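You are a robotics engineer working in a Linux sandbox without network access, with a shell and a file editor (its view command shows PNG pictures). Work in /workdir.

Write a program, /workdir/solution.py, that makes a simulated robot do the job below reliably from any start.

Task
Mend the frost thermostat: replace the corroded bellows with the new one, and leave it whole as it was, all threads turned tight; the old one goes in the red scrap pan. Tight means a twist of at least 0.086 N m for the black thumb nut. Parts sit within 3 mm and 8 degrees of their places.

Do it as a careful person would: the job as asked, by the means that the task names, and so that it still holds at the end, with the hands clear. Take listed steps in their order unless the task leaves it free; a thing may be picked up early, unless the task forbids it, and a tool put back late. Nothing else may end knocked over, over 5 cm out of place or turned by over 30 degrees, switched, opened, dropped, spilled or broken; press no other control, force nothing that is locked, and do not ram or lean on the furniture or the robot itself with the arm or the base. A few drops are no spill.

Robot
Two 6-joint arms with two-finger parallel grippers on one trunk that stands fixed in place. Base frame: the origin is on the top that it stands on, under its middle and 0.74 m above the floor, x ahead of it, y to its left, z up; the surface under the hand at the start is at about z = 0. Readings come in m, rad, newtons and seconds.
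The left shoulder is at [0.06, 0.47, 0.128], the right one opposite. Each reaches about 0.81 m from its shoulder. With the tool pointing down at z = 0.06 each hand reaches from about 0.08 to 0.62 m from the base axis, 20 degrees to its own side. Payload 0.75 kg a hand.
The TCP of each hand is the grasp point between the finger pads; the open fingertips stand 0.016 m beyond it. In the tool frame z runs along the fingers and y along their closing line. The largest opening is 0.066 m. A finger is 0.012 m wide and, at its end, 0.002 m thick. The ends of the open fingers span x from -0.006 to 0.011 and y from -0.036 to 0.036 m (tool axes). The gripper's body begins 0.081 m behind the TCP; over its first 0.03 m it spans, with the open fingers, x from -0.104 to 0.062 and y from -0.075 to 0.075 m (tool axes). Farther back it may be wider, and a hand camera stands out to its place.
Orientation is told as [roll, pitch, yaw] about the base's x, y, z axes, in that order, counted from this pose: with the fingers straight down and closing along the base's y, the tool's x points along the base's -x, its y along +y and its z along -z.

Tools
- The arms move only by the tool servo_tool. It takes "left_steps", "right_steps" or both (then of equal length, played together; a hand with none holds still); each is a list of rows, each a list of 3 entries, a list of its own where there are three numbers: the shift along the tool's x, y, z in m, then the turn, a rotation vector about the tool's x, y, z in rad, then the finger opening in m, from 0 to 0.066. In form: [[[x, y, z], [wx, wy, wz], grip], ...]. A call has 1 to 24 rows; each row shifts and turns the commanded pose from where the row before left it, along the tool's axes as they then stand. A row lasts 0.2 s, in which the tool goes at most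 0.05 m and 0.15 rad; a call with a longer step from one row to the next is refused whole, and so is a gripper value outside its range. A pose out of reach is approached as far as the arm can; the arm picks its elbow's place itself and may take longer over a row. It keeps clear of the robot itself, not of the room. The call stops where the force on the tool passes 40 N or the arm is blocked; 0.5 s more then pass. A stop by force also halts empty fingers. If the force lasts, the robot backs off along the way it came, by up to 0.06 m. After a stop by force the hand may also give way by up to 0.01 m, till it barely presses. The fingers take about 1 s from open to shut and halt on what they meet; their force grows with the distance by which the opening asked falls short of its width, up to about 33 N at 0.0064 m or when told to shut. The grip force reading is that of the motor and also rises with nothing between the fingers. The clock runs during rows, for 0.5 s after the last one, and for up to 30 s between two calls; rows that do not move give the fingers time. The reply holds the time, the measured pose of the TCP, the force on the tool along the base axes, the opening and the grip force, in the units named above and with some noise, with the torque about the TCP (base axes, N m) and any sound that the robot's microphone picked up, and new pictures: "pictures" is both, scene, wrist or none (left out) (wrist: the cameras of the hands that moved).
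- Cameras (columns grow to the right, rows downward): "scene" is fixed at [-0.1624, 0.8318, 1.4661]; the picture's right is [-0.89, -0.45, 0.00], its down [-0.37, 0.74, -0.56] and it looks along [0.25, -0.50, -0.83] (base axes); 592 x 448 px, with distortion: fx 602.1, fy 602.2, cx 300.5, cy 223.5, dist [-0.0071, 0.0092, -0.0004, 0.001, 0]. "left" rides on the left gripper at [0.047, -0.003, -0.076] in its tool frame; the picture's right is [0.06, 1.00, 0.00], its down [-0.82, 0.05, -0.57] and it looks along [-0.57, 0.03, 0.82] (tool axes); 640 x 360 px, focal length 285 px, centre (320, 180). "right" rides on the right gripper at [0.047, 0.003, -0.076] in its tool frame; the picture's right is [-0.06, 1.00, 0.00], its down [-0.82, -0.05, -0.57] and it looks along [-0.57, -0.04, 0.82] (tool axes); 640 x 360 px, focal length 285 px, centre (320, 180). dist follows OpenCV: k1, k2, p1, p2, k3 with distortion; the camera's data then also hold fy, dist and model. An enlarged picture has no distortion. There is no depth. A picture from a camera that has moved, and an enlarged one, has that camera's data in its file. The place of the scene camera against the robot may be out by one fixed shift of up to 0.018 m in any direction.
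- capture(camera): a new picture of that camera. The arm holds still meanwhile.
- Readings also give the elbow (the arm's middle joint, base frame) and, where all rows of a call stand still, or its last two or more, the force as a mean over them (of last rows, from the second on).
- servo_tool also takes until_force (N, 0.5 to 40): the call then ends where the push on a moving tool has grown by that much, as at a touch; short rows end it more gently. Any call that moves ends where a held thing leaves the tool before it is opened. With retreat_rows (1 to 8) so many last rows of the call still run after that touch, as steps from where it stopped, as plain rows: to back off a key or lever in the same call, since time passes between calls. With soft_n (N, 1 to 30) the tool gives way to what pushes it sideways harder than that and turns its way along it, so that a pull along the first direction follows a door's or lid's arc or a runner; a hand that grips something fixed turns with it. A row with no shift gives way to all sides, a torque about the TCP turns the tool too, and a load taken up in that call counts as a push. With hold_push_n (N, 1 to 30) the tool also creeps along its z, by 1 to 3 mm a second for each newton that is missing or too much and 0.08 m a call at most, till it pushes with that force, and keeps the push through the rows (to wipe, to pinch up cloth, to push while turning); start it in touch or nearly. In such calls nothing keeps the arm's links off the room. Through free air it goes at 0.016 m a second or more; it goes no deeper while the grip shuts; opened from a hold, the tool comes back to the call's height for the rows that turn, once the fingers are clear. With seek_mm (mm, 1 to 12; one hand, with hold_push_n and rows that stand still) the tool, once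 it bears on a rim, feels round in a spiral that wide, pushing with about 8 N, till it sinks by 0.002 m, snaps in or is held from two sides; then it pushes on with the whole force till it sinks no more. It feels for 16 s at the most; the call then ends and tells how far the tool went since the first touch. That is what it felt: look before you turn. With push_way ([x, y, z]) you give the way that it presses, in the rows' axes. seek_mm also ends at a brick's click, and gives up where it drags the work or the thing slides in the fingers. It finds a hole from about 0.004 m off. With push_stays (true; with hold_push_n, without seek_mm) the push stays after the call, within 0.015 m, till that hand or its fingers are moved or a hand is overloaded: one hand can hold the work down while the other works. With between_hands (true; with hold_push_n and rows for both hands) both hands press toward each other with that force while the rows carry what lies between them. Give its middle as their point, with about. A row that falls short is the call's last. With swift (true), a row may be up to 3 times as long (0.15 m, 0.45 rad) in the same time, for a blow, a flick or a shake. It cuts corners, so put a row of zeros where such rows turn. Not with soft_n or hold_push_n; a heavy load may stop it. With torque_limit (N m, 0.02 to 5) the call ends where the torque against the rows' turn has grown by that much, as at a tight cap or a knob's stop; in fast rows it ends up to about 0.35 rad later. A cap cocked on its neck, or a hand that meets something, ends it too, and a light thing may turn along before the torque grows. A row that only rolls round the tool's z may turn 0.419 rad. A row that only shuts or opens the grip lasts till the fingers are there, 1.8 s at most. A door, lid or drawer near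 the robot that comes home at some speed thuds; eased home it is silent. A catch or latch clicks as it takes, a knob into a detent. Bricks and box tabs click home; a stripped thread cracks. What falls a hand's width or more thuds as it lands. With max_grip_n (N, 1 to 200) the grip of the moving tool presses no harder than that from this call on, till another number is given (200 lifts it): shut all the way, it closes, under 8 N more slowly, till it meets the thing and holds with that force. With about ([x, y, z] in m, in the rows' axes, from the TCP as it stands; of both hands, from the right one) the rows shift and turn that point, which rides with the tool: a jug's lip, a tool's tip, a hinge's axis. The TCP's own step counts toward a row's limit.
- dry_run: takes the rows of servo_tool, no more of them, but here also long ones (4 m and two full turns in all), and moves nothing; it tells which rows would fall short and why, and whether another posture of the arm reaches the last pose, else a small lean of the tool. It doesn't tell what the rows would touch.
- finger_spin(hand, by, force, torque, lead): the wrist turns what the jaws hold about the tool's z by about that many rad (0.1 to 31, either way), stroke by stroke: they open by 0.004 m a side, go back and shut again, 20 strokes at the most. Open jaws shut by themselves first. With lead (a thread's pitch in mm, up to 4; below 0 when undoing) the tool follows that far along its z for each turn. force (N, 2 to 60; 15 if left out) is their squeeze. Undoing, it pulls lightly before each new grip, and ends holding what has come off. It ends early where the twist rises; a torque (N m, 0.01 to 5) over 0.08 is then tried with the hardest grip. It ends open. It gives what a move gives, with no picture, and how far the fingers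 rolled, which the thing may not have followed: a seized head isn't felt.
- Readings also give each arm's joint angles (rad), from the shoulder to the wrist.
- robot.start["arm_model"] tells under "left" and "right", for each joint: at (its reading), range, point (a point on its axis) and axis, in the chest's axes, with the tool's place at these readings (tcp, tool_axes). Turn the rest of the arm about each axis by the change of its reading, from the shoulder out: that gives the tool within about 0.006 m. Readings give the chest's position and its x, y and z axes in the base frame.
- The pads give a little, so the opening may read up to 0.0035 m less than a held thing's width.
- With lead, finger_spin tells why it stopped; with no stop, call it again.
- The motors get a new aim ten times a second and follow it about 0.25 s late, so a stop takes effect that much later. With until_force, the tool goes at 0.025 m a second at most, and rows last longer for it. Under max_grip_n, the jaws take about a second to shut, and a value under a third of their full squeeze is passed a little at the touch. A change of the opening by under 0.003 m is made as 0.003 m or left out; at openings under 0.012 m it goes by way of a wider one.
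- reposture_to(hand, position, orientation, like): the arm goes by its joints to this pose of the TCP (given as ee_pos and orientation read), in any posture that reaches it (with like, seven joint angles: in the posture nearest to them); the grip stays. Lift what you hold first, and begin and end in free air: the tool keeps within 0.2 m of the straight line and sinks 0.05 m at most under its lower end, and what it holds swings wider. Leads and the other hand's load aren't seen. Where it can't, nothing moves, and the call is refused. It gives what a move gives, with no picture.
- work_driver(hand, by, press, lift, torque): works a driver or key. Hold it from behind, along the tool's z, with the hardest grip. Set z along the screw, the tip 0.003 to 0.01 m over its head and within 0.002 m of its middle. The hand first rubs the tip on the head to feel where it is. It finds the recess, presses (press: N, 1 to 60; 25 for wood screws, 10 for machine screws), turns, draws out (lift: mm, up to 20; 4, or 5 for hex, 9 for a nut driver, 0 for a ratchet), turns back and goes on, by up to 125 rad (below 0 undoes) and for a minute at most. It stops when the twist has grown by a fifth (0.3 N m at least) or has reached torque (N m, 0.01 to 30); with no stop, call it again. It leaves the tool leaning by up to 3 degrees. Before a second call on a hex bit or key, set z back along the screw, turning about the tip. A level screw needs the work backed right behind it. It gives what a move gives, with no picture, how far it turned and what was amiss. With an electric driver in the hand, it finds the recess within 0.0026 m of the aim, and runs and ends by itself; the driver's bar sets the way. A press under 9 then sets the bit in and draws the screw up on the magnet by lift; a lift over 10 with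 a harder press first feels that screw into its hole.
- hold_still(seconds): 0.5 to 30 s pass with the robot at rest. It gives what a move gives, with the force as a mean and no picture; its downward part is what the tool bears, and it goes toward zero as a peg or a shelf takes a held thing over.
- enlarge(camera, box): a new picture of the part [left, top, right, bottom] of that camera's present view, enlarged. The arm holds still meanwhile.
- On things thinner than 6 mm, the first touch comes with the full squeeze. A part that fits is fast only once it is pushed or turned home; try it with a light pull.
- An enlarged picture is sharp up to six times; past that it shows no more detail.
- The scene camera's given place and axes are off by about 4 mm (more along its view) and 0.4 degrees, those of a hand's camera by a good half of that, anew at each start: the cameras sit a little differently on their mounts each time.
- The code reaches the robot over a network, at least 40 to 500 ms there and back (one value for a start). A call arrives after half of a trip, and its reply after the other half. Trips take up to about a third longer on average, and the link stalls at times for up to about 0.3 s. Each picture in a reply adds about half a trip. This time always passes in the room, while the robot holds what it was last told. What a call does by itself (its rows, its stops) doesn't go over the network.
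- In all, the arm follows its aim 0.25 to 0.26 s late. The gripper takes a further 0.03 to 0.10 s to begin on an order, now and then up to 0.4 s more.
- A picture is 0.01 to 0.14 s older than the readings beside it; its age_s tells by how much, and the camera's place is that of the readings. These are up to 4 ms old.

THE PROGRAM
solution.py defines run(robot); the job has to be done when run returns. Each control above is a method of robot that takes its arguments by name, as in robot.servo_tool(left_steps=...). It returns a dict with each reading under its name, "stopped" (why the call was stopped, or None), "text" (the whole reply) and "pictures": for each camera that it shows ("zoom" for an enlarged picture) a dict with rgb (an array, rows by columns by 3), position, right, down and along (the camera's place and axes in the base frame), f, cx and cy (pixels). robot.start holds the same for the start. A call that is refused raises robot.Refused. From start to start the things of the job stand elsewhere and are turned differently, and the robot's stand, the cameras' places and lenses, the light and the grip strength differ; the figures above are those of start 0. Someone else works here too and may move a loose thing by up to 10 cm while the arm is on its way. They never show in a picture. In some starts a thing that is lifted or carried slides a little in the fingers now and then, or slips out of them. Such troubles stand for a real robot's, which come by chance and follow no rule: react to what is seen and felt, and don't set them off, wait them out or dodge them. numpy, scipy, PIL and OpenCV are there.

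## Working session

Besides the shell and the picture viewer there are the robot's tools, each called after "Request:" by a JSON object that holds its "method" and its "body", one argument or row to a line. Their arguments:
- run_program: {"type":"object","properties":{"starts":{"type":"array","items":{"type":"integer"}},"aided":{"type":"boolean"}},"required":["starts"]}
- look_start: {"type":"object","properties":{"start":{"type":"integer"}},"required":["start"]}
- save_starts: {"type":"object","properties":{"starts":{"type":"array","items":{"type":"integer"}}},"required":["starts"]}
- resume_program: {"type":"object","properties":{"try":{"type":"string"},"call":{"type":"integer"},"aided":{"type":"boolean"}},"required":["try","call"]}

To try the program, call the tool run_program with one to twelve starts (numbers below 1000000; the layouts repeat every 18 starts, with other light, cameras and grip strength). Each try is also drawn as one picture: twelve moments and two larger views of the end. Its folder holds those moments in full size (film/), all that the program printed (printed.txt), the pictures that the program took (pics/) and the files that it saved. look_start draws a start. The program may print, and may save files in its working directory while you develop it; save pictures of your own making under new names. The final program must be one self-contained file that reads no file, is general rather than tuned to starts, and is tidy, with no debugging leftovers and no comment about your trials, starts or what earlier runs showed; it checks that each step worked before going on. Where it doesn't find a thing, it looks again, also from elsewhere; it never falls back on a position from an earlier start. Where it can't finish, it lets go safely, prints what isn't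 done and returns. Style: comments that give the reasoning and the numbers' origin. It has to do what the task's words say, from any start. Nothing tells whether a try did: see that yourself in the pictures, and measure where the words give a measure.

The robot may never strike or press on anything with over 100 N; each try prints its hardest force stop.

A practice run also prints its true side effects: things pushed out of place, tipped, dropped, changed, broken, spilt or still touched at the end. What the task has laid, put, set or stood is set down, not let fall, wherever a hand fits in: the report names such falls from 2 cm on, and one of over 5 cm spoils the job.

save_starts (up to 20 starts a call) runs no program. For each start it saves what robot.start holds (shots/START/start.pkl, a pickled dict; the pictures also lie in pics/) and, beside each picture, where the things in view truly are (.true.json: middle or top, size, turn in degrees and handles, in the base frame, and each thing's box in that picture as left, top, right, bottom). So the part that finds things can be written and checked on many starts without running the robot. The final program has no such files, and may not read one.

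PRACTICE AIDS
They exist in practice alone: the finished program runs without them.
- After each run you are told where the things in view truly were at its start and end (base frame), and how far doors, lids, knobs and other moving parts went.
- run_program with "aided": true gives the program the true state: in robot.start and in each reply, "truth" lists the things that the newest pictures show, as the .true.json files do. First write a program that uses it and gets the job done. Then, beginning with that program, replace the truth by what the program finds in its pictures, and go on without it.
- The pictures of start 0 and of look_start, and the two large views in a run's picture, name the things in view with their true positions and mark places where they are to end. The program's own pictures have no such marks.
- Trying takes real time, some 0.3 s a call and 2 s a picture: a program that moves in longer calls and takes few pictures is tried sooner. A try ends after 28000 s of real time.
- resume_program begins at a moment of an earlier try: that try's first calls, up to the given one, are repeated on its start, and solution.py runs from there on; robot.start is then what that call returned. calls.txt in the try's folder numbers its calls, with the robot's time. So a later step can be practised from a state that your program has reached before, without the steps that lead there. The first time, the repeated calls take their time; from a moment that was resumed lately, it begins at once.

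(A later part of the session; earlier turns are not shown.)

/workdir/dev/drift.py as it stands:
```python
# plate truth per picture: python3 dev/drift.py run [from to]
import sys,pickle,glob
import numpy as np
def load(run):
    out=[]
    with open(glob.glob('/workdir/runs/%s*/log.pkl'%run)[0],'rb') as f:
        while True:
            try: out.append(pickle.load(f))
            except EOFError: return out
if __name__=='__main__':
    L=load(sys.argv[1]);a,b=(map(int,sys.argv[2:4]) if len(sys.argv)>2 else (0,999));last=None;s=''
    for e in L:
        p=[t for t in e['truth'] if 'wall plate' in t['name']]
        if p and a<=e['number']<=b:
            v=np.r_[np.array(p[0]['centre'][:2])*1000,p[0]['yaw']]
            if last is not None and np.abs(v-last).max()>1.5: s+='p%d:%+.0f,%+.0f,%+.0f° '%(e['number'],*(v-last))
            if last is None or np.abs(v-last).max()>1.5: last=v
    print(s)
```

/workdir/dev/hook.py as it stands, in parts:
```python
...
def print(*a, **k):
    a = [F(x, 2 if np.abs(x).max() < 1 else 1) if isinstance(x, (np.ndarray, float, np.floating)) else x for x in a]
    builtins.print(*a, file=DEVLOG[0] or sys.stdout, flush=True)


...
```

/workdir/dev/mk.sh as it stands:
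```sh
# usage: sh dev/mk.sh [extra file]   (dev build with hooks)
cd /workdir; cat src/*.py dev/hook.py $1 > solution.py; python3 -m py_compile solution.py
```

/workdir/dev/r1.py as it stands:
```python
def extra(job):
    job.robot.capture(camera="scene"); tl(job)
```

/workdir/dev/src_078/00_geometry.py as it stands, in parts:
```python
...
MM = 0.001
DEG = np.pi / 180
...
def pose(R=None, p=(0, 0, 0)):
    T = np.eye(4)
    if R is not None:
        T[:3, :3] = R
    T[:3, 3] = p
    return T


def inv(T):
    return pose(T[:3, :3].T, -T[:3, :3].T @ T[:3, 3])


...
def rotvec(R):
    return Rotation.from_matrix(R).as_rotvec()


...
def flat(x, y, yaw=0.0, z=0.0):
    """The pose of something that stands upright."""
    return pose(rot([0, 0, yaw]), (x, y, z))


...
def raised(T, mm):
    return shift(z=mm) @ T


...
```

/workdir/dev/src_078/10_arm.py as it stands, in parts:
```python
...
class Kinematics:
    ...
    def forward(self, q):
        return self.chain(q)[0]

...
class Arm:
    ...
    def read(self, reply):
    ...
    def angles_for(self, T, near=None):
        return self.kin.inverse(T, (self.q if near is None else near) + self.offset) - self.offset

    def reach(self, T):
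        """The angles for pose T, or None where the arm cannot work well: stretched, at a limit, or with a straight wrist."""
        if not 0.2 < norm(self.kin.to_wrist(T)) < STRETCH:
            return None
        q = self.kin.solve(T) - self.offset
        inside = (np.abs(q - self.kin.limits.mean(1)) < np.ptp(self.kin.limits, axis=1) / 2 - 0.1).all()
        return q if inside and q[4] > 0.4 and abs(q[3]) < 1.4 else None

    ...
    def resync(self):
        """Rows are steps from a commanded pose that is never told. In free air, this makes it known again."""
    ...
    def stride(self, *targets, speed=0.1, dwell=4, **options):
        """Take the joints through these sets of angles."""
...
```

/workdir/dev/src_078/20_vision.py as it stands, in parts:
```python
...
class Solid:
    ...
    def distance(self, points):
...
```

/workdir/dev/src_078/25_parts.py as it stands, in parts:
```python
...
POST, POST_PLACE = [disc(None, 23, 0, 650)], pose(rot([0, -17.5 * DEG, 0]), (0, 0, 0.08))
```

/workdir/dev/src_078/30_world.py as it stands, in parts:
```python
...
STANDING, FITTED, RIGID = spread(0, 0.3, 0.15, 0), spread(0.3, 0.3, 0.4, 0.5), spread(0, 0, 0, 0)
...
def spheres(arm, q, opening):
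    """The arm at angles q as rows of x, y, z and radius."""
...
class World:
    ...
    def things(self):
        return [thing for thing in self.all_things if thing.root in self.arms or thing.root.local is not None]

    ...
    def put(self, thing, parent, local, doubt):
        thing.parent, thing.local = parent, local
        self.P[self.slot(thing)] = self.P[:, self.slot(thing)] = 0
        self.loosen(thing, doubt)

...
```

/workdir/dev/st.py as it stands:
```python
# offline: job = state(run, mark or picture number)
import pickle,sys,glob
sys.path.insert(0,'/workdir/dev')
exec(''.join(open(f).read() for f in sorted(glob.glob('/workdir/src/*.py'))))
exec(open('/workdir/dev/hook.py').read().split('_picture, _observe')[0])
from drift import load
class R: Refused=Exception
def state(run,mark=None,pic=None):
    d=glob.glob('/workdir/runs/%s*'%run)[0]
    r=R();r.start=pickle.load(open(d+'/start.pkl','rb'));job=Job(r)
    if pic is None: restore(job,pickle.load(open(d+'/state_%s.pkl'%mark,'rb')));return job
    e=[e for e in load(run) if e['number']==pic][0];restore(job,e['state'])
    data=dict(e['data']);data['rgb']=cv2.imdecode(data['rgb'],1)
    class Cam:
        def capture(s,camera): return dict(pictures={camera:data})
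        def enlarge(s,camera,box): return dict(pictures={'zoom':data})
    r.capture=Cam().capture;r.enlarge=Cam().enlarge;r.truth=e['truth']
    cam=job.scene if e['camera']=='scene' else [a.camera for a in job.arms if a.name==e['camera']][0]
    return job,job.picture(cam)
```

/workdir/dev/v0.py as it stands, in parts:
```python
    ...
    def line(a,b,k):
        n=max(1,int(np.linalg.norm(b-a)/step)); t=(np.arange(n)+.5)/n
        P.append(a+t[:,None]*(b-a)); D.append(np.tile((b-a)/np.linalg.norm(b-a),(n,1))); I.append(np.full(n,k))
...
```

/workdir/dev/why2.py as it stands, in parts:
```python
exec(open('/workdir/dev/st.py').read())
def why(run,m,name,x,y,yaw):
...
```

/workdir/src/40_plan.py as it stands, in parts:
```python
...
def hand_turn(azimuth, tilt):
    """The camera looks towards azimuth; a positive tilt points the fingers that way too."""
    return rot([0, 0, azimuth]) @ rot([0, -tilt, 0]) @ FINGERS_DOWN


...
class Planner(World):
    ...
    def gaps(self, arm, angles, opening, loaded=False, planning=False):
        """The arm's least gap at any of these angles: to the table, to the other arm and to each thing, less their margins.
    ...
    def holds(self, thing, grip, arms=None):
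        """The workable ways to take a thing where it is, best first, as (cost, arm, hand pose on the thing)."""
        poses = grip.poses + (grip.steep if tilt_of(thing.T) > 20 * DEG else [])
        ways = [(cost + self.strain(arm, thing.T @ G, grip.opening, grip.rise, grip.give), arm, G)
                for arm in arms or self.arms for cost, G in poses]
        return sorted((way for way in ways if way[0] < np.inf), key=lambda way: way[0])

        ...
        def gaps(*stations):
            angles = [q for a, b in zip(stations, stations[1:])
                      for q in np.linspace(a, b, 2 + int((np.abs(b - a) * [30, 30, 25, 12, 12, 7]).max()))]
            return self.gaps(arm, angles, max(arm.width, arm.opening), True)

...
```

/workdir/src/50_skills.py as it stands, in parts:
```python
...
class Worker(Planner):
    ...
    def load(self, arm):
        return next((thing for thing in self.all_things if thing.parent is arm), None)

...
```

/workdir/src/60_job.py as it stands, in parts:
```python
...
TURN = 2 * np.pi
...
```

```bash
cd /workdir; for s in 504 510 509 513 517 521; do echo == $s; sed -n '/MARK 5/,$p' runs/079_start$s/dev.txt | grep "BY POST\|PLAIN\|NO HOLD\|SET\|TROUBLE\|FLIP\|lift \|MARK\|shut" | cut -c1-110 | uniq -c | sed 's/^ *//' | head -48 | tr '\n' ';' | sed 's/  */ /g; s/shut thumb nut/sh/g; s/;1 /;/g'; echo; done
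```

```text
== 504
1 MARK 5 call 219 t 461.1;sh 0.0146;BY POST 34 48.8,48.8;SET 0.00 -> ([0.055, 0.05, 0.005], 0) est 0.00;sh 0.0146;SET 0.00 -> ([0.116, 0.112, 0.005], 0) est 0.00;sh 0.0138;SET 0.00 -> ([0.116, 0.11, 0.005], 0) est 0.00;sh 0.0138;BY POST -22 59.8,-34.5;SET 0.00 -> ([0.066, -0.032, 0.005], 0) est 0.00;sh 0.0146;SET 0.00 -> ([0.114, 0.11, 0.005], 0) est 0.00;sh 0.0138;SET 0.00 -> ([0.114, 0.11, 0.005], 0) est 0.00;sh 0.0138;BY POST 46 -37.5,-65.0;SET 0.00 -> ([-0.03, -0.061, 0.005], 0) est 0.00;sh 0.0146;TROUBLE there is no clear way for the right arm;SET 0.00 -> ([0.113, 0.112, 0.005], 0) est 0.00;sh 0.0138;SET 0.00 -> ([0.113, 0.11, 0.005], 0) est 0.00;sh 0.0138;SET 116.5 -> ([0.118, 0.109, 0.007], 90) est 116.8;sh 0.0138;SET 38.2 -> ([0.082, 0.11, 0.005], 180) est 0.06;sh 0.0140;SET 0.00 -> ([0.083, 0.11, 0.005], 180) est 0.00;FLIP 0 180;MARK flipped call 405 t 915.8;5 sh 0.0138;lift 0.86 0.96 10.4;lift 0.65 0.95 24.4;TROUBLE the thumb nut does not get tight;SET 139.4 -> ([0.07, 0.095, 0.009], 139) est 180.0;sh 0.0138;SET 116.1 -> ([0.074, 0.098, 0.007], 90) est 115.6;sh 0.0138;SET 90.0 -> ([0.065, 0.098, 0.007], 90) est 90.0;sh 0.0138;SET 51.3 -> ([0.089, 0.103, 0.005], 0) est 0.02;sh 0.0143;12 sh 0.0138;FLIP end {'name': 'black thumb nut', 'centre': [0.119, 0.04, 0.046], 'size': [0.016, 0.016, 0.01], 'yaw': -43.;
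== 510
1 MARK 5 call 219 t 452.8;sh 0.0147;BY POST 34 48.8,-48.8;SET 0.00 -> ([0.047, -0.048, 0.005], 0) est 0.00;sh 0.0147;SET 0.00 -> ([0.213, -0.081, 0.005], 0) est 0.00;sh 0.0139;SET 0.00 -> ([0.211, -0.096, 0.005], 0) est 0.00;sh 0.0147;BY POST -22 -34.5,-59.8;SET 0.00 -> ([-0.038, -0.058, 0.005], 0) est 0.00;sh 0.0146;SET 0.00 -> ([0.213, -0.096, 0.005], 0) est 0.00;sh 0.0138;SET 0.00 -> ([0.212, -0.096, 0.005], 0) est 0.00;sh 0.0139;BY POST 46 -34.5,-59.8;SET 0.00 -> ([-0.037, -0.056, 0.005], 0) est 0.00;sh 0.0147;SET 0.00 -> ([0.213, -0.082, 0.005], 0) est 0.00;sh 0.0138;SET 0.00 -> ([0.214, -0.082, 0.005], 0) est 0.00;sh 0.0139;SET 116.2 -> ([0.216, -0.081, 0.007], 90) est 90.0;sh 0.0137;SET 11.6 -> ([0.214, -0.095, 0.008], 169) est 0.01;sh 0.0148;SET 0.00 -> ([0.216, -0.096, 0.005], 180) est 0.00;FLIP 0 180;MARK flipped call 404 t 843.7;sh 0.0148;lift 0.47 0.89 11.0;TROUBLE the thumb nut does not get tight;SET 139.0 -> ([0.214, -0.096, 0.009], 138) est 180.0;sh 0.0139;SET 115.9 -> ([0.218, -0.098, 0.007], 90) est 90.0;sh 0.0139;SET 24.9 -> ([0.218, -0.098, 0.005], 0) est 0.02;8 sh 0.0138;FLIP end {'name': 'black thumb nut', 'centre': [0.151, -0.055, 0.046], 'size': [0.016, 0.016, 0.01], 'yaw': 16;
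== 509
1 MARK 5 call 210 t 480.9;sh 0.0147;BY POST 34 48.8,-48.8;SET 0.00 -> ([0.051, -0.047, 0.005], 0) est 0.00;sh 0.0147;SET 0.00 -> ([0.41, 0.044, 0.005], 0) est 0.00;sh 0.0139;SET 0.00 -> ([0.409, 0.043, 0.005], 0) est 0.00;sh 0.0147;BY POST -22 34.5,-59.8;SET 0.00 -> ([0.034, -0.058, 0.005], 0) est 0.00;sh 0.0145;SET 0.00 -> ([0.258, -0.042, 0.005], 0) est 0.00;sh 0.0139;SET 0.00 -> ([0.258, -0.042, 0.005], 0) est 0.00;sh 0.0139;BY POST 46 -34.5,-59.8;SET 0.00 -> ([-0.035, -0.055, 0.005], 0) est 0.00;2 TROUBLE the right arm is held up on its way;sh 0.0139;SET 0.00 -> ([0.259, -0.042, 0.005], 0) est 0.00;sh 0.0139;SET 0.00 -> ([0.259, -0.042, 0.005], 0) est 0.00;sh 0.0139;SET 115.9 -> ([0.272, -0.087, 0.007], 90) est 90.0;sh 0.0139;SET 24.8 -> ([0.259, -0.056, 0.008], 155) est 0.05;sh 0.0139;SET 0.00 -> ([0.261, -0.057, 0.005], 180) est 0.00;FLIP 0 180;MARK flipped call 460 t 1050.0;sh 0.0139;lift 0.37 0.92 11.2;TROUBLE the thumb nut does not get tight;SET 139.3 -> ([0.393, 0.092, 0.009], 139) est 180.0;sh 0.0141;SET 116.2 -> ([0.409, 0.05, 0.007], 90) est 90.0;sh 0.0139;SET 25.2 -> ([0.406, 0.031, 0.005], 0) est 0.04;sh 0.0145;7 sh 0.0139;FLIP end {'name': 'black thumb nut', 'centre': [0.335, 0.028, 0.046], 'size': [0.016, 0.016, 0.01], 'yaw': 28.;
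== 513
1 MARK 5 call 208 t 444.6;sh 0.0147;BY POST 34 17.9,-66.6;SET 0.00 -> ([0.012, -0.064, 0.005], 0) est 0.00;8 TROUBLE the right arm is held up on its way;
== 517
1 MARK 5 call 219 t 465.1;sh 0.0144;BY POST 34 -17.9,-66.6;SET 0.00 -> ([-0.009, -0.059, 0.005], 0) est 0.01;5 TROUBLE the right arm is held up on its way;sh 0.0141;SET 0.00 -> ([0.328, -0.05, 0.005], 0) est 0.00;sh 0.0148;SET 0.00 -> ([0.328, -0.051, 0.005], 0) est 0.00;sh 0.0144;BY POST -22 -34.5,-59.8;SET 0.00 -> ([-0.039, -0.055, 0.005], 0) est 0.00;2 TROUBLE the right arm is held up on its way;sh 0.0000;TROUBLE the thumb nut is not where it was;5 TROUBLE the right arm is held up on its way;
== 521
1 MARK 5 call 214 t 431.6;sh 0.0147;BY POST 34 -17.9,-66.6;SET 0.00 -> ([-0.013, -0.063, 0.005], 0) est 0.00;6 TROUBLE the right arm is held up on its way;sh 0.0000;TROUBLE the thumb nut is not where it was;TROUBLE the right arm is held up on its way;
```

```bash
cd /workdir; sed -n '/BY POST/,$p' runs/079_start521/dev.txt | cut -c1-260 | head -40
```

```text
BY POST 34 -17.9,-66.6
  p53 c224 r nut 0.80 n=28 d=0.0,-0.1,0.1 0.0 e -5,-1,-0 -113
     lower -> 2.0,-2.0,-0.2 -0.58,-0.57,-0.13 F -0.5,-2.4,13.3
   [227] servo_tool None | 
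  p54 c228 r nut 0.95 n=53 d=-0.3,0.2,-0.1 0.0 e -5,-1,-0 -113
   SET 0.00 -> ([-0.013, -0.063, 0.005], 0) est 0.00
   [229] reposture_to None | 
   [231] servo_tool None | 
   [232] reposture_to None | 
   [233] servo_tool None | 
   [234] reposture_to None | 
   [235] servo_tool None | 
   TROUBLE the right arm is held up on its way
   [237] reposture_to None | 
   [238] servo_tool None | 
   [239] reposture_to None | 
   [240] servo_tool None | 
   [241] reposture_to None | 
   [242] servo_tool None | 
   TROUBLE the right arm is held up on its way
   [244] reposture_to None | 
  p55 c247 r thermo 0.96 n=433 d=1.7,-0.8,0.6 0.4 e -5,1,-0 0
  p56 c249 r cover 0.80 n=109 d=-0.1,0.2,1.4 0.2 e -5,1,1 1
  p57 c252 l knob 0.93 n=111 d=-0.9,0.5,1.2 0.2 e -5,-0,0 0
  p58 c255 r nut 0.93 n=20 d=-4.0,-1.1,-3.6 0.6 e -8,5,-1 -133
  p59 c257 r bellow 0.96 n=62 d=-3.9,1.7,2.2 0.2 e -6,0,1 -104
  p60 c259 r tray 0.95 n=213 d=-0.8,-6.8,0.0 0.3 e -6,3,-0 180
  p61 c262 l pan 0.95 n=243 d=0.6,0.8,-0.0 0.3 e -3,-4,0 180
   [265] servo_tool None | 
   [266] reposture_to None | 
   [267] servo_tool None | 
   [268] servo_tool None | 
   TROUBLE the right arm is held up on its way
  p62 c272 r thermo 0.97 n=398 d=0.6,-0.8,0.3 0.2 e -6,0,-0 0
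  p63 c274 r cover 0.79 n=114 d=0.2,-0.5,1.1 0.1 e -6,1,1 0
  p64 c277 l knob 0.84 n=112 d=0.3,-0.3,1.0 0.1 e -6,0,1 0
  p65 c280 r nut 0.93 n=21 d=-1.9,0.0,-1.7 0.3 e -8,4,-2 -133
  p66 c282 r bellow 0.96 n=61 d=-1.1,0.5,0.7 0.1 e -5,-0,1 -104
  p67 c284 r tray 0.95 n=221 d=-0.2,-1.9,0.0 0.1 e -8,3,-0 180
   [286] reposture_to None | 
```

```bash
cd /workdir; grep -rh "dry_run" dev/*.py dev/src_old 2>/dev/null | head -5; grep -rh "as far as" runs/*/dev.txt runs/*/printed.txt 2>/dev/null | cut -c1-420 | sort | uniq -c | sort -rn | head -4; cat > /tmp/t.py <<'E'
exec(open('/workdir/dev/st.py').read())
for run,pic in (('079_start521',54),('079_start513',None),('079_start517',None)):
    L=load(run)
    if pic is None:
        t=open(glob.glob('/workdir/runs/%s*'%run)[0]+'/dev.txt').read(); s=t[t.index('BY POST'):]; pic=int(re.findall(r'  p(\d+) ',s[:s.index('SET')])[-1])
    job,p=state(run,pic=pic); nut=job.nuts[0]; names=['table','arm']+[t.name for t in job.things]
    print(run,pic,nut.T[:3,3]/MM)
    for k,grip in enumerate(nut.grips):
        ways=job.holds(nut,grip)
        for cost,arm,G in ways[:3]:
            T=nut.T@G; g=job.gaps(arm,[arm.reach(T),arm.reach(raised(T,grip.rise))],grip.opening,planning=True)
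            print('  ',k,len(ways),'%.1f'%cost,arm.name,'z',T[:3,2],'x',T[:3,0],'q',arm.reach(T),'gap foot/post',g[-2:]/MM, 'offset',arm.offset/DEG)
E
OMP_NUM_THREADS=1 python3 /tmp/t.py
```

```text
      1 right hand out of reach, approached as far as the arm can: row 5 (row 5: the arm would meet the other arm; short by 0.003 m and 0.017 rad)
      1 left hand out of reach, approached as far as the arm can: row 1 (row 1: the arm would meet the other arm; short by 0.003 m and 0.0 rad)
079_start521 54 -17.8,-63.8,0.0
   2 3 3.2 right z 0.10,0.36,-0.93 x 0.24,0.90,0.37 q 1.9,0.2,2.1,-0.4,0.5,-2.3 gap foot/post 2.3,9.0 offset -0.1,-0.4,-0.0,1.1,1.0,-0.6
   2 3 3.4 right z 0.19,0.32,-0.93 x 0.47,0.80,0.37 q 1.9,0.3,2.0,-0.5,0.6,-1.9 gap foot/post 0.7,9.5 offset -0.1,-0.4,-0.0,1.1,1.0,-0.6
   2 3 4.0 right z 0.00,0.37,-0.93 x 0.00,0.93,0.37 q 1.8,0.2,2.1,-0.2,0.4,-2.7 gap foot/post 0.4,8.7 offset -0.1,-0.4,-0.0,1.1,1.0,-0.6
079_start513 49 18.0,-64.3,0.0
   2 4 3.2 right z -0.19,0.33,-0.93 x -0.46,0.80,0.37 q 1.6,0.2,2.1,0.4,0.5,2.4 gap foot/post 1.3,15.3 offset 0.2,-0.0,0.2,-0.7,-2.2,-3.6
   2 4 3.7 right z -0.10,0.36,-0.93 x -0.24,0.90,0.37 q 1.6,0.2,2.2,0.2,0.5,2.9 gap foot/post 2.8,15.3 offset 0.2,-0.0,0.2,-0.7,-2.2,-3.6
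   2 4 3.9 right z 0.00,0.37,-0.93 x 0.00,0.93,0.37 q 1.7,0.2,2.2,-0.1,0.5,-2.8 gap foot/post 0.8,15.7 offset 0.2,-0.0,0.2,-0.7,-2.2,-3.6
079_start517 52 -8.5,-63.4,0.0
   2 1 3.9 right z 0.01,0.37,-0.93 x 0.02,0.93,0.37 q 1.8,0.2,2.1,-0.2,0.5,-2.7 gap foot/post 0.0,8.4 offset -0.6,-0.3,-0.0,1.6,-0.7,-1.5
```

```bash
cd /workdir; cat > dev/e21.py <<'E'
RESUME, FIRST, LAST = None, 0, 0
def extra(job):
    rng = np.random.default_rng(1); out = []
    for arm in job.arms:
        arm.stride(np.r_[arm.q[0], arm.rest[1:5], arm.q[5]], arm.rest, speed=0.15); arm.resync()
    foot, post = job.things[-2:]
    while len(out) < 900:
        arm = job.arms[rng.integers(2)]
        r, a = rng.uniform(0.05, 0.13), rng.uniform(-np.pi, np.pi)
        T = pose(hand_turn(rng.uniform(0, TURN), rng.uniform(-35, 47) * DEG), (r * np.cos(a), r * np.sin(a), rng.choice([0.018, 0.03, 0.05, 0.08])))
        q = arm.reach(T)
        if q is None: continue
        opening = rng.choice([0.02, 0.03, 0.066])
        g = job.gaps(arm, [q], opening)
        if not -0.012 < g[-2:].min() < 0.02: continue
        back = pose(None, np.r_[T[:2, 3] / r * 0.10, 0.08]) @ T
        way = [arm.aim] + list(np.linspace(arm.aim, arm.angles_for(back, q), 7)[1:]) + [q]
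        P = [arm.kin.forward(x) for x in way]; steps = [inv(A) @ B for A, B in zip(P, P[1:])]
        try:
            text = job.robot.robot.dry_run(**{arm.name + "_steps": [[D[:3, 3].tolist(), rotvec(D[:3, :3]).tolist(), float(opening)] for D in steps]})["text"]
        except Exception as e: text = "REFUSED " + str(e)
        out.append((arm.name, T, q, opening, g[-2:], text))
    pickle.dump(out, open("dry.pkl", "wb"))
E
sh dev/mk.sh dev/e21.py
```

```text
(no output)
```

Request:
{"method": "run_program", "body": {
  "starts": [521],
  "aided": true
}}

```text
start 521: the program ran to its end; ended at 83 s after 906 calls; force stops 0; side effects: none; picture: runs/080_start521/film.png
truly, at the start (base frame, m): thermostat wall plate middle [0.137, -0.024, 0.025], turned 168.0 degrees; new bellows middle [0.019, -0.232, 0.015], turned 104.0 degrees; vented cover middle [0.137, -0.024, 0.034], turned 168.0 degrees; temperature knob middle [0.129, -0.022, 0.067], turned 168.0 degrees; red scrap pan top [0.06, 0.17, 0.004], turned 90.0 degrees; scrap pan middle [0.06, 0.17, 0.015], turned 90.0 degrees; spares tray middle [0.019, -0.232, 0.012], turned 104.0 degrees
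truly, at the end (base frame, m): thermostat wall plate middle [0.137, -0.024, 0.025], turned 168.0 degrees; new bellows middle [0.019, -0.232, 0.015], turned 104.0 degrees; vented cover middle [0.137, -0.024, 0.034], turned 168.0 degrees; temperature knob middle [0.129, -0.022, 0.067], turned 168.0 degrees; red scrap pan top [0.06, 0.17, 0.004], turned 90.0 degrees; spares tray middle [0.019, -0.232, 0.012], turned 104.0 degrees; scrap pan middle [0.06, 0.17, 0.015], turned 90.0 degrees
```

```bash
cd /workdir; cat > /tmp/t.py <<'E'
import pickle,re,collections,numpy as np
o=pickle.load(open('/workdir/runs/080_start521/dry.pkl','rb'))
c=collections.Counter(re.sub(r'[-\d.]+','#',x[5])[:330] for x in o)
for k,n in c.most_common(6): print(n,k)
bad=np.array(['row 7' in x[5] or 'rows 7' in x[5] for x in o]); g=np.array([x[4] for x in o])*1000
for lo in range(-12,20,4):
    m=(g.min(1)>=lo)&(g.min(1)<lo+4); print(lo,m.sum(),bad[m].sum())
for x,b in zip(o,bad):
    if b and x[4].min()>0: print(x[0],np.round(x[1][:3,3]*1000),np.round(x[2],1),x[3],np.round(x[4]*1000),re.findall(r'\(row 7[^)]*\)',x[5]))
E
python3 /tmp/t.py | head -60
```

```text
644 every row is in reach
52 left hand would fall short: row #, #, # (row #: the arm would meet the robot's body; short by # m and # rad; another posture of the arm reaches the last pose)
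42 right hand would fall short: row #, #, # (row #: the arm would meet the robot's body; short by # m and # rad; another posture of the arm reaches the last pose)
40 left hand would fall short: row # (row #: the arm would meet the robot's body; short by # m and # rad; no clear posture reaches the last pose from here; it does with the tool turned by [#, #, #] rad about the base axes)
28 right hand would fall short: row # (row #: the arm would meet the robot's body; short by # m and # rad; no clear posture reaches the last pose from here; it does with the tool turned by [#, #, #] rad about the base axes)
26 right hand would fall short: row # (row #: the arm would meet the robot's body; short by # m and # rad; no clear posture reaches the last pose from here)
-12 152 41
-8 143 39
-4 156 23
0 112 12
4 96 5
8 87 2
12 82 0
16 72 0
left [-21.  78.  50.] [ 1.5  0.1  2.2  0.9  0.6 -1.7] 0.02 [ 9. 13.] ["(row 7: the arm would meet the robot's body; short by 0.012 m and 0.0 rad; no clear posture reaches the last pose from here; it does with the tool turned by [-0.332, -0.262, 0.297] rad about the base axes)"]
right [ 34. -60.  80.] [ 1.4  0.6  1.4  0.6  1.7 -2.4] 0.02 [ 1. 18.] ["(row 7: the arm would meet the robot's body; short by 0.012 m and 0.0 rad; no clear posture reaches the last pose from here)"]
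right [81. 32. 50.] [ 1.4  0.3  2.   1.3  0.5 -1.7] 0.03 [ 8. 23.] ["(row 7: the arm would meet the robot's body; short by 0.011 m and 0.0 rad; no clear posture reaches the last pose from here)"]
right [46. 61. 30.] [ 1.3  0.9  0.9  0.8  1.6 -2. ] 0.02 [ 3. 45.] ["(row 7: the arm would meet the robot's body; short by 0.016 m and 0.017 rad; no clear posture reaches the last pose from here)"]
right [72. 18. 50.] [ 1.3  0.5  1.6  0.6  1.1 -1.7] 0.02 [ 2. 30.] ["(row 7: the arm would meet the robot's body; short by 0.012 m and 0.0 rad; no clear posture reaches the last pose from here; it does with the tool turned by [-0.436, -0.209, 0.192] rad about the base axes)"]
right [ 28. -65.  80.] [1.4 0.3 1.7 0.5 1.3 1.1] 0.02 [ 3. 16.] ["(row 7: the arm would meet the robot's body; short by 0.009 m and 0.0 rad; no clear posture reaches the last pose from here)"]
left [-24.  83.  50.] [ 2.1  0.5  1.7 -0.6  1.4  2.3] 0.03 [10. 12.] ["(row 7: the arm would meet the robot's body; short by 0.009 m and 0.0 rad; no clear posture reaches the last pose from here; it does with the tool turned by [-0.401, 0.0, -0.349] rad about the base axes)"]
left [82. 46. 30.] [1.4 0.6 1.4 0.3 1.5 0.6] 0.02 [ 5. 21.] ["(row 7: the arm would meet the robot's body; short by 0.008 m and 0.0 rad; no clear posture reaches the last pose from here; it does with the tool turned by [-0.175, 0.157, 0.122] rad about the base axes)"]
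right [69. 70. 18.] [1.4 0.7 1.3 0.4 1.1 1.7] 0.02 [ 4. 17.] ["(row 7: the arm would meet the robot's body; short by 0.005 m and 0.0 rad; no clear posture reaches the last pose from here; it does with the tool turned by [-0.07, 0.244, 0.07] rad about the base axes)"]
left [33. 70. 18.] [ 1.9  0.2  2.2 -1.1  0.6  1.9] 0.02 [ 3. 22.] ["(row 7: the arm would meet the robot's body; short by 0.022 m and 0.0 rad; no clear posture reaches the last pose from here)"]
left [65. 49. 50.] [ 1.4  0.4  1.6  0.2  1.3 -2.2] 0.02 [ 4. 18.] ["(row 7: the arm would meet the robot's body; short by 0.008 m and 0.0 rad; no clear posture reaches the last pose from here; it does with the tool turned by [-0.454, 0.227, 0.14] rad about the base axes)"]
right [101.  19.  18.] [ 1.4  0.5  1.6  0.2  0.9 -0.8] 0.03 [ 0. 13.] ["(row 7: the arm would meet the robot's body; short by 0.006 m and 0.0 rad; no clear posture reaches the last pose from here; it does with the tool turned by [-0.244, 0.052, 0.035] rad about the base axes)"]
left [ 76. -16.  50.] [ 1.4  0.3  1.9  0.8  0.6 -1.3] 0.03 [ 1. 21.] ["(row 7: the arm would meet the robot's body; short by 0.018 m and 0.0 rad; no clear posture reaches the last pose from here)"]
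right [-65. -56.  50.] [ 1.9  0.2  2.  -0.2  0.6 -2.7] 0.03 [ 6. 11.] ["(row 7: the arm would meet the robot's body; short by 0.007 m and 0.0 rad; no clear posture reaches the last pose from here; it does with the tool turned by [0.401, -0.314, -0.14] rad about the base axes)"]
left [ 40. -68.  50.] [1.4 0.8 1.  0.4 1.5 1.3] 0.02 [ 4. 21.] ["(row 7: the arm would meet the robot's body; short by 0.013 m and 0.0 rad; no clear posture reaches the last pose from here)"]
left [ 25. -65.  80.] [1.5 0.7 1.1 0.5 1.4 1.5] 0.02 [ 2. 16.] ["(row 7: the arm would meet the robot's body; short by 0.007 m and 0.0 rad; no clear posture reaches the last pose from here)"]
right [  4. -82.  50.] [1.5 0.2 2.  0.5 0.8 1.7] 0.02 [ 6. 20.] ["(row 7: the arm would meet the robot's body; short by 0.013 m and 0.0 rad; no clear posture reaches the last pose from here; it does with the tool turned by [0.436, -0.227, -0.192] rad about the base axes)"]
right [ 53. -62.  30.] [ 1.6  0.2  2.2 -0.3  0.4 -2.6] 0.02 [ 3. 22.] ["(row 7: the arm would meet the robot's body; short by 0.01 m and 0.0 rad; no clear posture reaches the last pose from here)"]
left [ -7. 101.  18.] [ 2.   0.4  1.9 -0.5  1.2  2.3] 0.02 [1. 5.] ["(row 7: the arm would meet the robot's body; short by 0.005 m and 0.0 rad; no clear posture reaches the last pose from here; it does with the tool turned by [-0.227, 0.0, -0.14] rad about the base axes)"]
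```

```bash
cd /workdir; cat > /tmp/t.py <<'E'
exec(open('/workdir/dev/st.py').read())
o=pickle.load(open('/workdir/runs/080_start521/dry.pkl','rb'))
job=state('080_start521',0); arms={a.name:a for a in job.arms}
D=[(x,'no clear posture' in x[5] or 'short: row 7 (' in x[5]) for x in o if 'every row' in x[5] or 'no clear posture' in x[5] or 'short: row 7 (' in x[5]]
bad=np.array([b for _,b in D]); print(len(D),bad.sum())
B=np.array([spheres(arms[x[0]],x[2],x[3]) for x,_ in D])*1000
n=B.shape[1]; nf=108
groups=dict(tip=[i for i in range(nf) if i%54<24],upper=[i for i in range(nf) if i%54>=24],rail=range(nf,nf+14),cam=range(nf+14,nf+16),bracket=range(nf+16,nf+20),body=range(nf+20,nf+23),links=range(nf+23,n))
def dist(z0,z1,x0=0):
    return np.hypot(np.hypot(B[...,0]-x0,B[...,1]),B[...,2]-np.clip(B[...,2],z0,z1))-B[...,3]
for z1 in (20,40,60,80,100,120):
    d=dist(0,z1); line='z1 %d: '%z1
    for k,g in groups.items():
        m=d[:,list(g)].min(1); lim=np.percentile(m[~bad],0.5); line+='%s lim %.0f explains %d | '%(k,lim,(m[bad]<lim).sum())
    print(line)
# where do the fingers' points of refused poses lie that no accepted pose has?
rho,z=np.hypot(B[...,0],B[...,1])-B[...,3],B[...,2]
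for k,g in groups.items():
    g=list(g); print(k,[(lo,int(min(rho[~bad][:,g][(z[~bad][:,g]>=lo)&(z[~bad][:,g]<lo+20)],default=-1)),int(min(rho[bad][:,g][(z[bad][:,g]>=lo)&(z[bad][:,g]<lo+20)],default=-1))) for lo in range(0,220,20)])
E
OMP_NUM_THREADS=1 python3 /tmp/t.py
```

```text
784 140
z1 20: tip lim 49 explains 10 | upper lim 58 explains 23 | rail lim 73 explains 0 | cam lim 70 explains 0 | bracket lim 98 explains 1 | body lim 102 explains 0 | links lim 149 explains 0 | 
z1 40: tip lim 48 explains 20 | upper lim 52 explains 19 | rail lim 58 explains 0 | cam lim 56 explains 0 | bracket lim 82 explains 2 | body lim 86 explains 0 | links lim 130 explains 0 | 
z1 60: tip lim 44 explains 3 | upper lim 47 explains 13 | rail lim 44 explains 0 | cam lim 46 explains 0 | bracket lim 64 explains 1 | body lim 72 explains 0 | links lim 111 explains 0 | 
z1 80: tip lim 42 explains 6 | upper lim 41 explains 14 | rail lim 35 explains 0 | cam lim 38 explains 0 | bracket lim 49 explains 1 | body lim 59 explains 0 | links lim 92 explains 0 | 
z1 100: tip lim 42 explains 7 | upper lim 34 explains 6 | rail lim 32 explains 8 | cam lim 31 explains 0 | bracket lim 35 explains 2 | body lim 49 explains 0 | links lim 75 explains 0 | 
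z1 120: tip lim 42 explains 7 | upper lim 27 explains 2 | rail lim 23 explains 9 | cam lim 23 explains 0 | bracket lim 19 explains 0 | body lim 38 explains 0 | links lim 58 explains 0 | 
tip [(0, 44, 45), (20, 46, 44), (40, 48, 44), (60, 41, 38), (80, 39, 36), (100, -1, -1), (120, -1, -1), (140, -1, -1), (160, -1, -1), (180, -1, -1), (200, -1, -1)]
upper [(0, 74, 65), (20, 46, 44), (40, 48, 42), (60, 41, 39), (80, 35, 34), (100, 27, 25), (120, 16, 18), (140, 17, 14), (160, -1, -1), (180, -1, -1), (200, -1, -1)]
rail [(0, -1, -1), (20, -1, -1), (40, -1, -1), (60, 90, 59), (80, 30, 32), (100, 31, 31), (120, 11, 6), (140, 8, 6), (160, 3, -1), (180, -1, -1), (200, -1, -1)]
cam [(0, -1, -1), (20, -1, -1), (40, 128, 115), (60, 47, 100), (80, 30, 70), (100, 31, 35), (120, 7, 36), (140, 11, 28), (160, 8, -1), (180, 43, 53), (200, -1, -1)]
bracket [(0, -1, -1), (20, -1, -1), (40, -1, -1), (60, 180, 138), (80, 47, 114), (100, 37, 54), (120, 33, 24), (140, 1, 9), (160, 0, -2), (180, -8, 11), (200, -11, 20)]
body [(0, -1, -1), (20, -1, -1), (40, -1, -1), (60, -1, -1), (80, -1, -1), (100, 96, 83), (120, 38, 57), (140, 22, 45), (160, 12, 20), (180, 6, 36), (200, 5, 5)]
links [(0, -1, -1), (20, -1, -1), (40, -1, -1), (60, -1, -1), (80, -1, -1), (100, -1, -1), (120, 413, 413), (140, 173, 126), (160, 104, 116), (180, 13, 72), (200, -10, 0)]
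```

```bash
cd /workdir; sed -i 's/x\[2\],x\[3\]) for x/x[2],0.066) for x/' /tmp/t.py; cat >> /tmp/t.py <<'E'
foot=job.things[-2]
for op in (None,0.05,0.066):
    g=np.array([min(s.distance(b[:,:3]).__sub__(b[:,3]).min() for s in foot.solids) for x,_ in D for b in [spheres(arms[x[0]],x[2],op or x[3])]])*1000
    print(op,[(lo,int(((g>=lo)&(g<lo+2)&~bad).sum()),int(((g>=lo)&(g<lo+2)&bad).sum())) for lo in range(-10,16,2)])
E
OMP_NUM_THREADS=1 python3 /tmp/t.py | cut -c1-260 | sed -n '1,5p;8,9p;15,20p'
```

```text
784 140
z1 20: tip lim 50 explains 62 | upper lim 58 explains 56 | rail lim 73 explains 0 | cam lim 70 explains 0 | bracket lim 98 explains 1 | body lim 102 explains 0 | links lim 149 explains 0 | 
z1 40: tip lim 48 explains 80 | upper lim 51 explains 76 | rail lim 58 explains 0 | cam lim 56 explains 0 | bracket lim 82 explains 2 | body lim 86 explains 0 | links lim 130 explains 0 | 
z1 60: tip lim 41 explains 51 | upper lim 45 explains 65 | rail lim 44 explains 0 | cam lim 46 explains 0 | bracket lim 64 explains 1 | body lim 72 explains 0 | links lim 111 explains 0 | 
z1 80: tip lim 40 explains 45 | upper lim 37 explains 41 | rail lim 35 explains 0 | cam lim 38 explains 0 | bracket lim 49 explains 1 | body lim 59 explains 0 | links lim 92 explains 0 | 
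tip [(0, 48, 30), (20, 50, 29), (40, 48, 26), (60, 34, 16), (80, 34, 16), (100, -1, -1), (120, -1, -1), (140, -1, -1), (160, -1, -1), (180, -1, -1), (200, -1, -1)]
upper [(0, 68, 52), (20, 51, 35), (40, 45, 27), (60, 38, 22), (80, 28, 13), (100, 16, 6), (120, 9, 6), (140, 5, 6), (160, -1, -1), (180, -1, -1), (200, -1, -1)]
None [(-10, 0, 0), (-8, 0, 0), (-6, 0, 0), (-4, 0, 0), (-2, 19, 18), (0, 29, 19), (2, 37, 27), (4, 34, 18), (6, 43, 16), (8, 42, 14), (10, 37, 5), (12, 37, 10), (14, 29, 6)]
0.05 [(-10, 0, 6), (-8, 0, 5), (-6, 1, 12), (-4, 3, 9), (-2, 20, 16), (0, 23, 26), (2, 37, 22), (4, 28, 10), (6, 48, 9), (8, 40, 11), (10, 45, 7), (12, 53, 4), (14, 33, 0)]
0.07 [(-10, 1, 10), (-8, 1, 9), (-6, 0, 18), (-4, 5, 7), (-2, 23, 24), (0, 30, 17), (2, 44, 18), (4, 37, 8), (6, 52, 5), (8, 60, 5), (10, 43, 1), (12, 44, 1), (14, 24, 0)]
```

```bash
cd /workdir; cat > dev/e22.py <<'E'
RESUME, FIRST, LAST = None, 0, 0
def extra(job):
    for arm in job.arms:
        arm.stride(np.r_[arm.q[0], arm.rest[1:5], arm.q[5]], arm.rest, speed=0.15); arm.resync()
    nut = job.nuts[0]; arm = job.arms[1]
    for opening in (0.066, 0.029):
        arm.grip(opening)
        for xy in ((-17.8, -63.8), (18, -64.3)):
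            job.put(nut, None, flat(xy[0] * MM, xy[1] * MM, 7 * DEG), STANDING)
            for grip in (nut.grips[2], nut.grips[2].narrow):
                for cost, _, G in job.holds(nut, grip, [arm])[:5]:
                    T = nut.T @ G; line = []
                    for mm in (grip.rise, 0):
                        q = arm.reach(raised(T, mm)); back = pose(None, (0, -0.06, 0.08)) @ T
                        way = [arm.aim] + list(np.linspace(arm.aim, arm.angles_for(back, q), 7)[1:]) + [q]
                        P = [arm.kin.forward(x) for x in way]; steps = [inv(A) @ B for A, B in zip(P, P[1:])]
                        line.append(job.robot.robot.dry_run(right_steps=[[D[:3, 3].tolist(), rotvec(D[:3, :3]).tolist(), float(opening)] for D in steps])["text"][:130].replace("right hand would fall short", ""))
                    print(opening, xy, "%.1f" % cost, T[:3, 2], T[:3, 0], q, line)
E
sh dev/mk.sh dev/e22.py
```

```text
(no output)
```

Request:
{"method": "run_program", "body": {
  "starts": [521],
  "aided": true
}}

```text
start 521: the program ran to its end; ended at 37 s after 64 calls; force stops 0; side effects: none; picture: runs/081_start521/film.png
truly, at the start (base frame, m): thermostat wall plate middle [0.137, -0.024, 0.025], turned 168.0 degrees; new bellows middle [0.019, -0.232, 0.015], turned 104.0 degrees; vented cover middle [0.137, -0.024, 0.034], turned 168.0 degrees; temperature knob middle [0.129, -0.022, 0.067], turned 168.0 degrees; red scrap pan top [0.06, 0.17, 0.004], turned 90.0 degrees; scrap pan middle [0.06, 0.17, 0.015], turned 90.0 degrees; spares tray middle [0.019, -0.232, 0.012], turned 104.0 degrees
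truly, at the end (base frame, m): thermostat wall plate middle [0.137, -0.024, 0.025], turned 168.0 degrees; new bellows middle [0.019, -0.232, 0.015], turned 104.0 degrees; vented cover middle [0.137, -0.024, 0.034], turned 168.0 degrees; temperature knob middle [0.129, -0.022, 0.067], turned 168.0 degrees; red scrap pan top [0.06, 0.17, 0.004], turned 90.0 degrees; spares tray middle [0.019, -0.232, 0.012], turned 104.0 degrees; scrap pan middle [0.06, 0.17, 0.015], turned 90.0 degrees
```

```bash
cd /workdir; cut -c1-330 runs/081_start521/dev.txt | sed "s/every row is in reach/OK/g; s/the arm would meet //g; s/no clear posture.*'\]//" | cut -c1-230
```

```text
MARK 0 call 0 t 0
   [3] reposture_to None | 
   [6] reposture_to None | 
0.07 (-17.8, -63.8) 3.0 0.15,0.34,-0.93 0.36,0.85,0.37 1.9,0.2,2.1,-0.5,0.6,-2.1 ['OK', 'OK']
0.07 (-17.8, -63.8) 3.4 0.05,0.37,-0.93 0.13,0.92,0.37 1.8,0.2,2.1,-0.3,0.5,-2.5 ['OK', 'OK']
0.07 (-17.8, -63.8) 3.8 0.22,0.51,-0.83 0.32,0.76,0.56 2.0,0.2,2.2,-1.0,0.5,-1.5 ['OK', 'OK']
0.07 (-17.8, -63.8) 3.1 0.23,0.30,-0.93 0.57,0.73,0.37 1.9,0.3,2.0,-0.5,0.7,-1.8 ['OK', 'OK']
0.07 (-17.8, -63.8) 3.3 0.15,0.34,-0.93 0.36,0.85,0.37 1.9,0.2,2.1,-0.5,0.6,-2.1 ['OK', 'OK']
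0.07 (-17.8, -63.8) 3.4 0.23,0.30,-0.93 0.57,0.73,0.37 1.9,0.3,2.0,-0.5,0.7,-1.8 ['OK', 'OK']
0.07 (-17.8, -63.8) 3.6 0.15,0.34,-0.93 0.36,0.85,0.37 1.9,0.2,2.1,-0.5,0.6,-2.1 ['OK', 'OK']
0.07 (-17.8, -63.8) 3.7 0.23,0.30,-0.93 0.57,0.73,0.37 1.9,0.3,2.0,-0.5,0.7,-1.7 ['OK', 'OK']
0.07 (18, -64.3) 3.4 -0.14,0.35,-0.93 -0.35,0.86,0.37 1.6,0.2,2.1,0.3,0.5,2.5 ['OK', 'OK']
0.07 (18, -64.3) 3.4 -0.23,0.30,-0.93 -0.56,0.74,0.37 1.6,0.2,2.1,0.5,0.6,2.1 ['OK', 'OK']
0.07 (18, -64.3) 3.7 -0.14,0.35,-0.93 -0.35,0.86,0.37 1.6,0.2,2.1,0.3,0.5,2.5 ['OK', 'OK']
0.07 (18, -64.3) 3.7 -0.23,0.30,-0.93 -0.56,0.74,0.37 1.5,0.2,2.1,0.5,0.6,2.1 ['OK', 'OK']
0.07 (18, -64.3) 3.8 -0.30,0.23,-0.93 -0.73,0.57,0.37 1.5,0.2,2.0,0.5,0.7,1.8 [": row 7 (row 7: the robot's body; short by 0.015 m and 0.0 rad; no clear posture rea", ": row 7 (row 7: the robot's body; short by 0.013 m and 0.0 rad
0.07 (18, -64.3) 4.0 -0.51,0.22,-0.83 0.76,-0.32,-0.56 1.4,0.3,2.0,0.8,0.8,-1.9 [": row 7 (row 7: the robot's body; short by 0.022 m and 0.0 rad; no clear posture rea", ": row 7 (row 7: the robot's body; short by 0.035 m and 0.0 r
0.03 (-17.8, -63.8) 3.0 0.15,0.34,-0.93 0.36,0.85,0.37 1.9,0.2,2.1,-0.5,0.6,-2.1 ['OK', 'OK']
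0.03 (-17.8, -63.8) 3.4 0.05,0.37,-0.93 0.13,0.92,0.37 1.8,0.2,2.1,-0.3,0.5,-2.5 ['OK', 'OK']
0.03 (-17.8, -63.8) 3.8 0.22,0.51,-0.83 0.32,0.76,0.56 2.0,0.2,2.2,-1.0,0.5,-1.5 ['OK', 'OK']
0.03 (-17.8, -63.8) 3.1 0.23,0.30,-0.93 0.57,0.73,0.37 1.9,0.3,2.0,-0.5,0.7,-1.8 ['OK', 'OK']
0.03 (-17.8, -63.8) 3.3 0.15,0.34,-0.93 0.36,0.85,0.37 1.9,0.2,2.1,-0.5,0.6,-2.1 ['OK', 'OK']
0.03 (-17.8, -63.8) 3.4 0.23,0.30,-0.93 0.57,0.73,0.37 1.9,0.3,2.0,-0.5,0.7,-1.8 ['OK', 'OK']
0.03 (-17.8, -63.8) 3.6 0.15,0.34,-0.93 0.36,0.85,0.37 1.9,0.2,2.1,-0.5,0.6,-2.1 ['OK', 'OK']
0.03 (-17.8, -63.8) 3.7 0.23,0.30,-0.93 0.57,0.73,0.37 1.9,0.3,2.0,-0.5,0.7,-1.7 ['OK', 'OK']
0.03 (18, -64.3) 3.4 -0.14,0.35,-0.93 -0.35,0.86,0.37 1.6,0.2,2.1,0.3,0.5,2.5 ['OK', 'OK']
0.03 (18, -64.3) 3.4 -0.23,0.30,-0.93 -0.56,0.74,0.37 1.6,0.2,2.1,0.5,0.6,2.1 ['OK', 'OK']
0.03 (18, -64.3) 3.7 -0.14,0.35,-0.93 -0.35,0.86,0.37 1.6,0.2,2.1,0.3,0.5,2.5 ['OK', 'OK']
0.03 (18, -64.3) 3.7 -0.23,0.30,-0.93 -0.56,0.74,0.37 1.5,0.2,2.1,0.5,0.6,2.1 ['OK', 'OK']
0.03 (18, -64.3) 3.8 -0.30,0.23,-0.93 -0.73,0.57,0.37 1.5,0.2,2.0,0.5,0.7,1.8 [": row 7 (row 7: the robot's body; short by 0.004 m and 0.0 rad; no clear posture rea", ": row 7 (row 7: the robot's body; short by 0.003 m and 0.0 rad
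0.03 (18, -64.3) 4.0 -0.51,0.22,-0.83 0.76,-0.32,-0.56 1.4,0.3,2.0,0.8,0.8,-1.9 [": row 7 (row 7: the robot's body; short by 0.009 m and 0.0 rad; no clear posture rea", ": row 7 (row 7: the robot's body; short by 0.015 m and 0.0 r
END calls 8 pictures 0 real 62
```

```bash
cd /workdir; sh dev/mk.sh dev/r1.py; cp -r src dev/src_082
```

```text
(no output)
```

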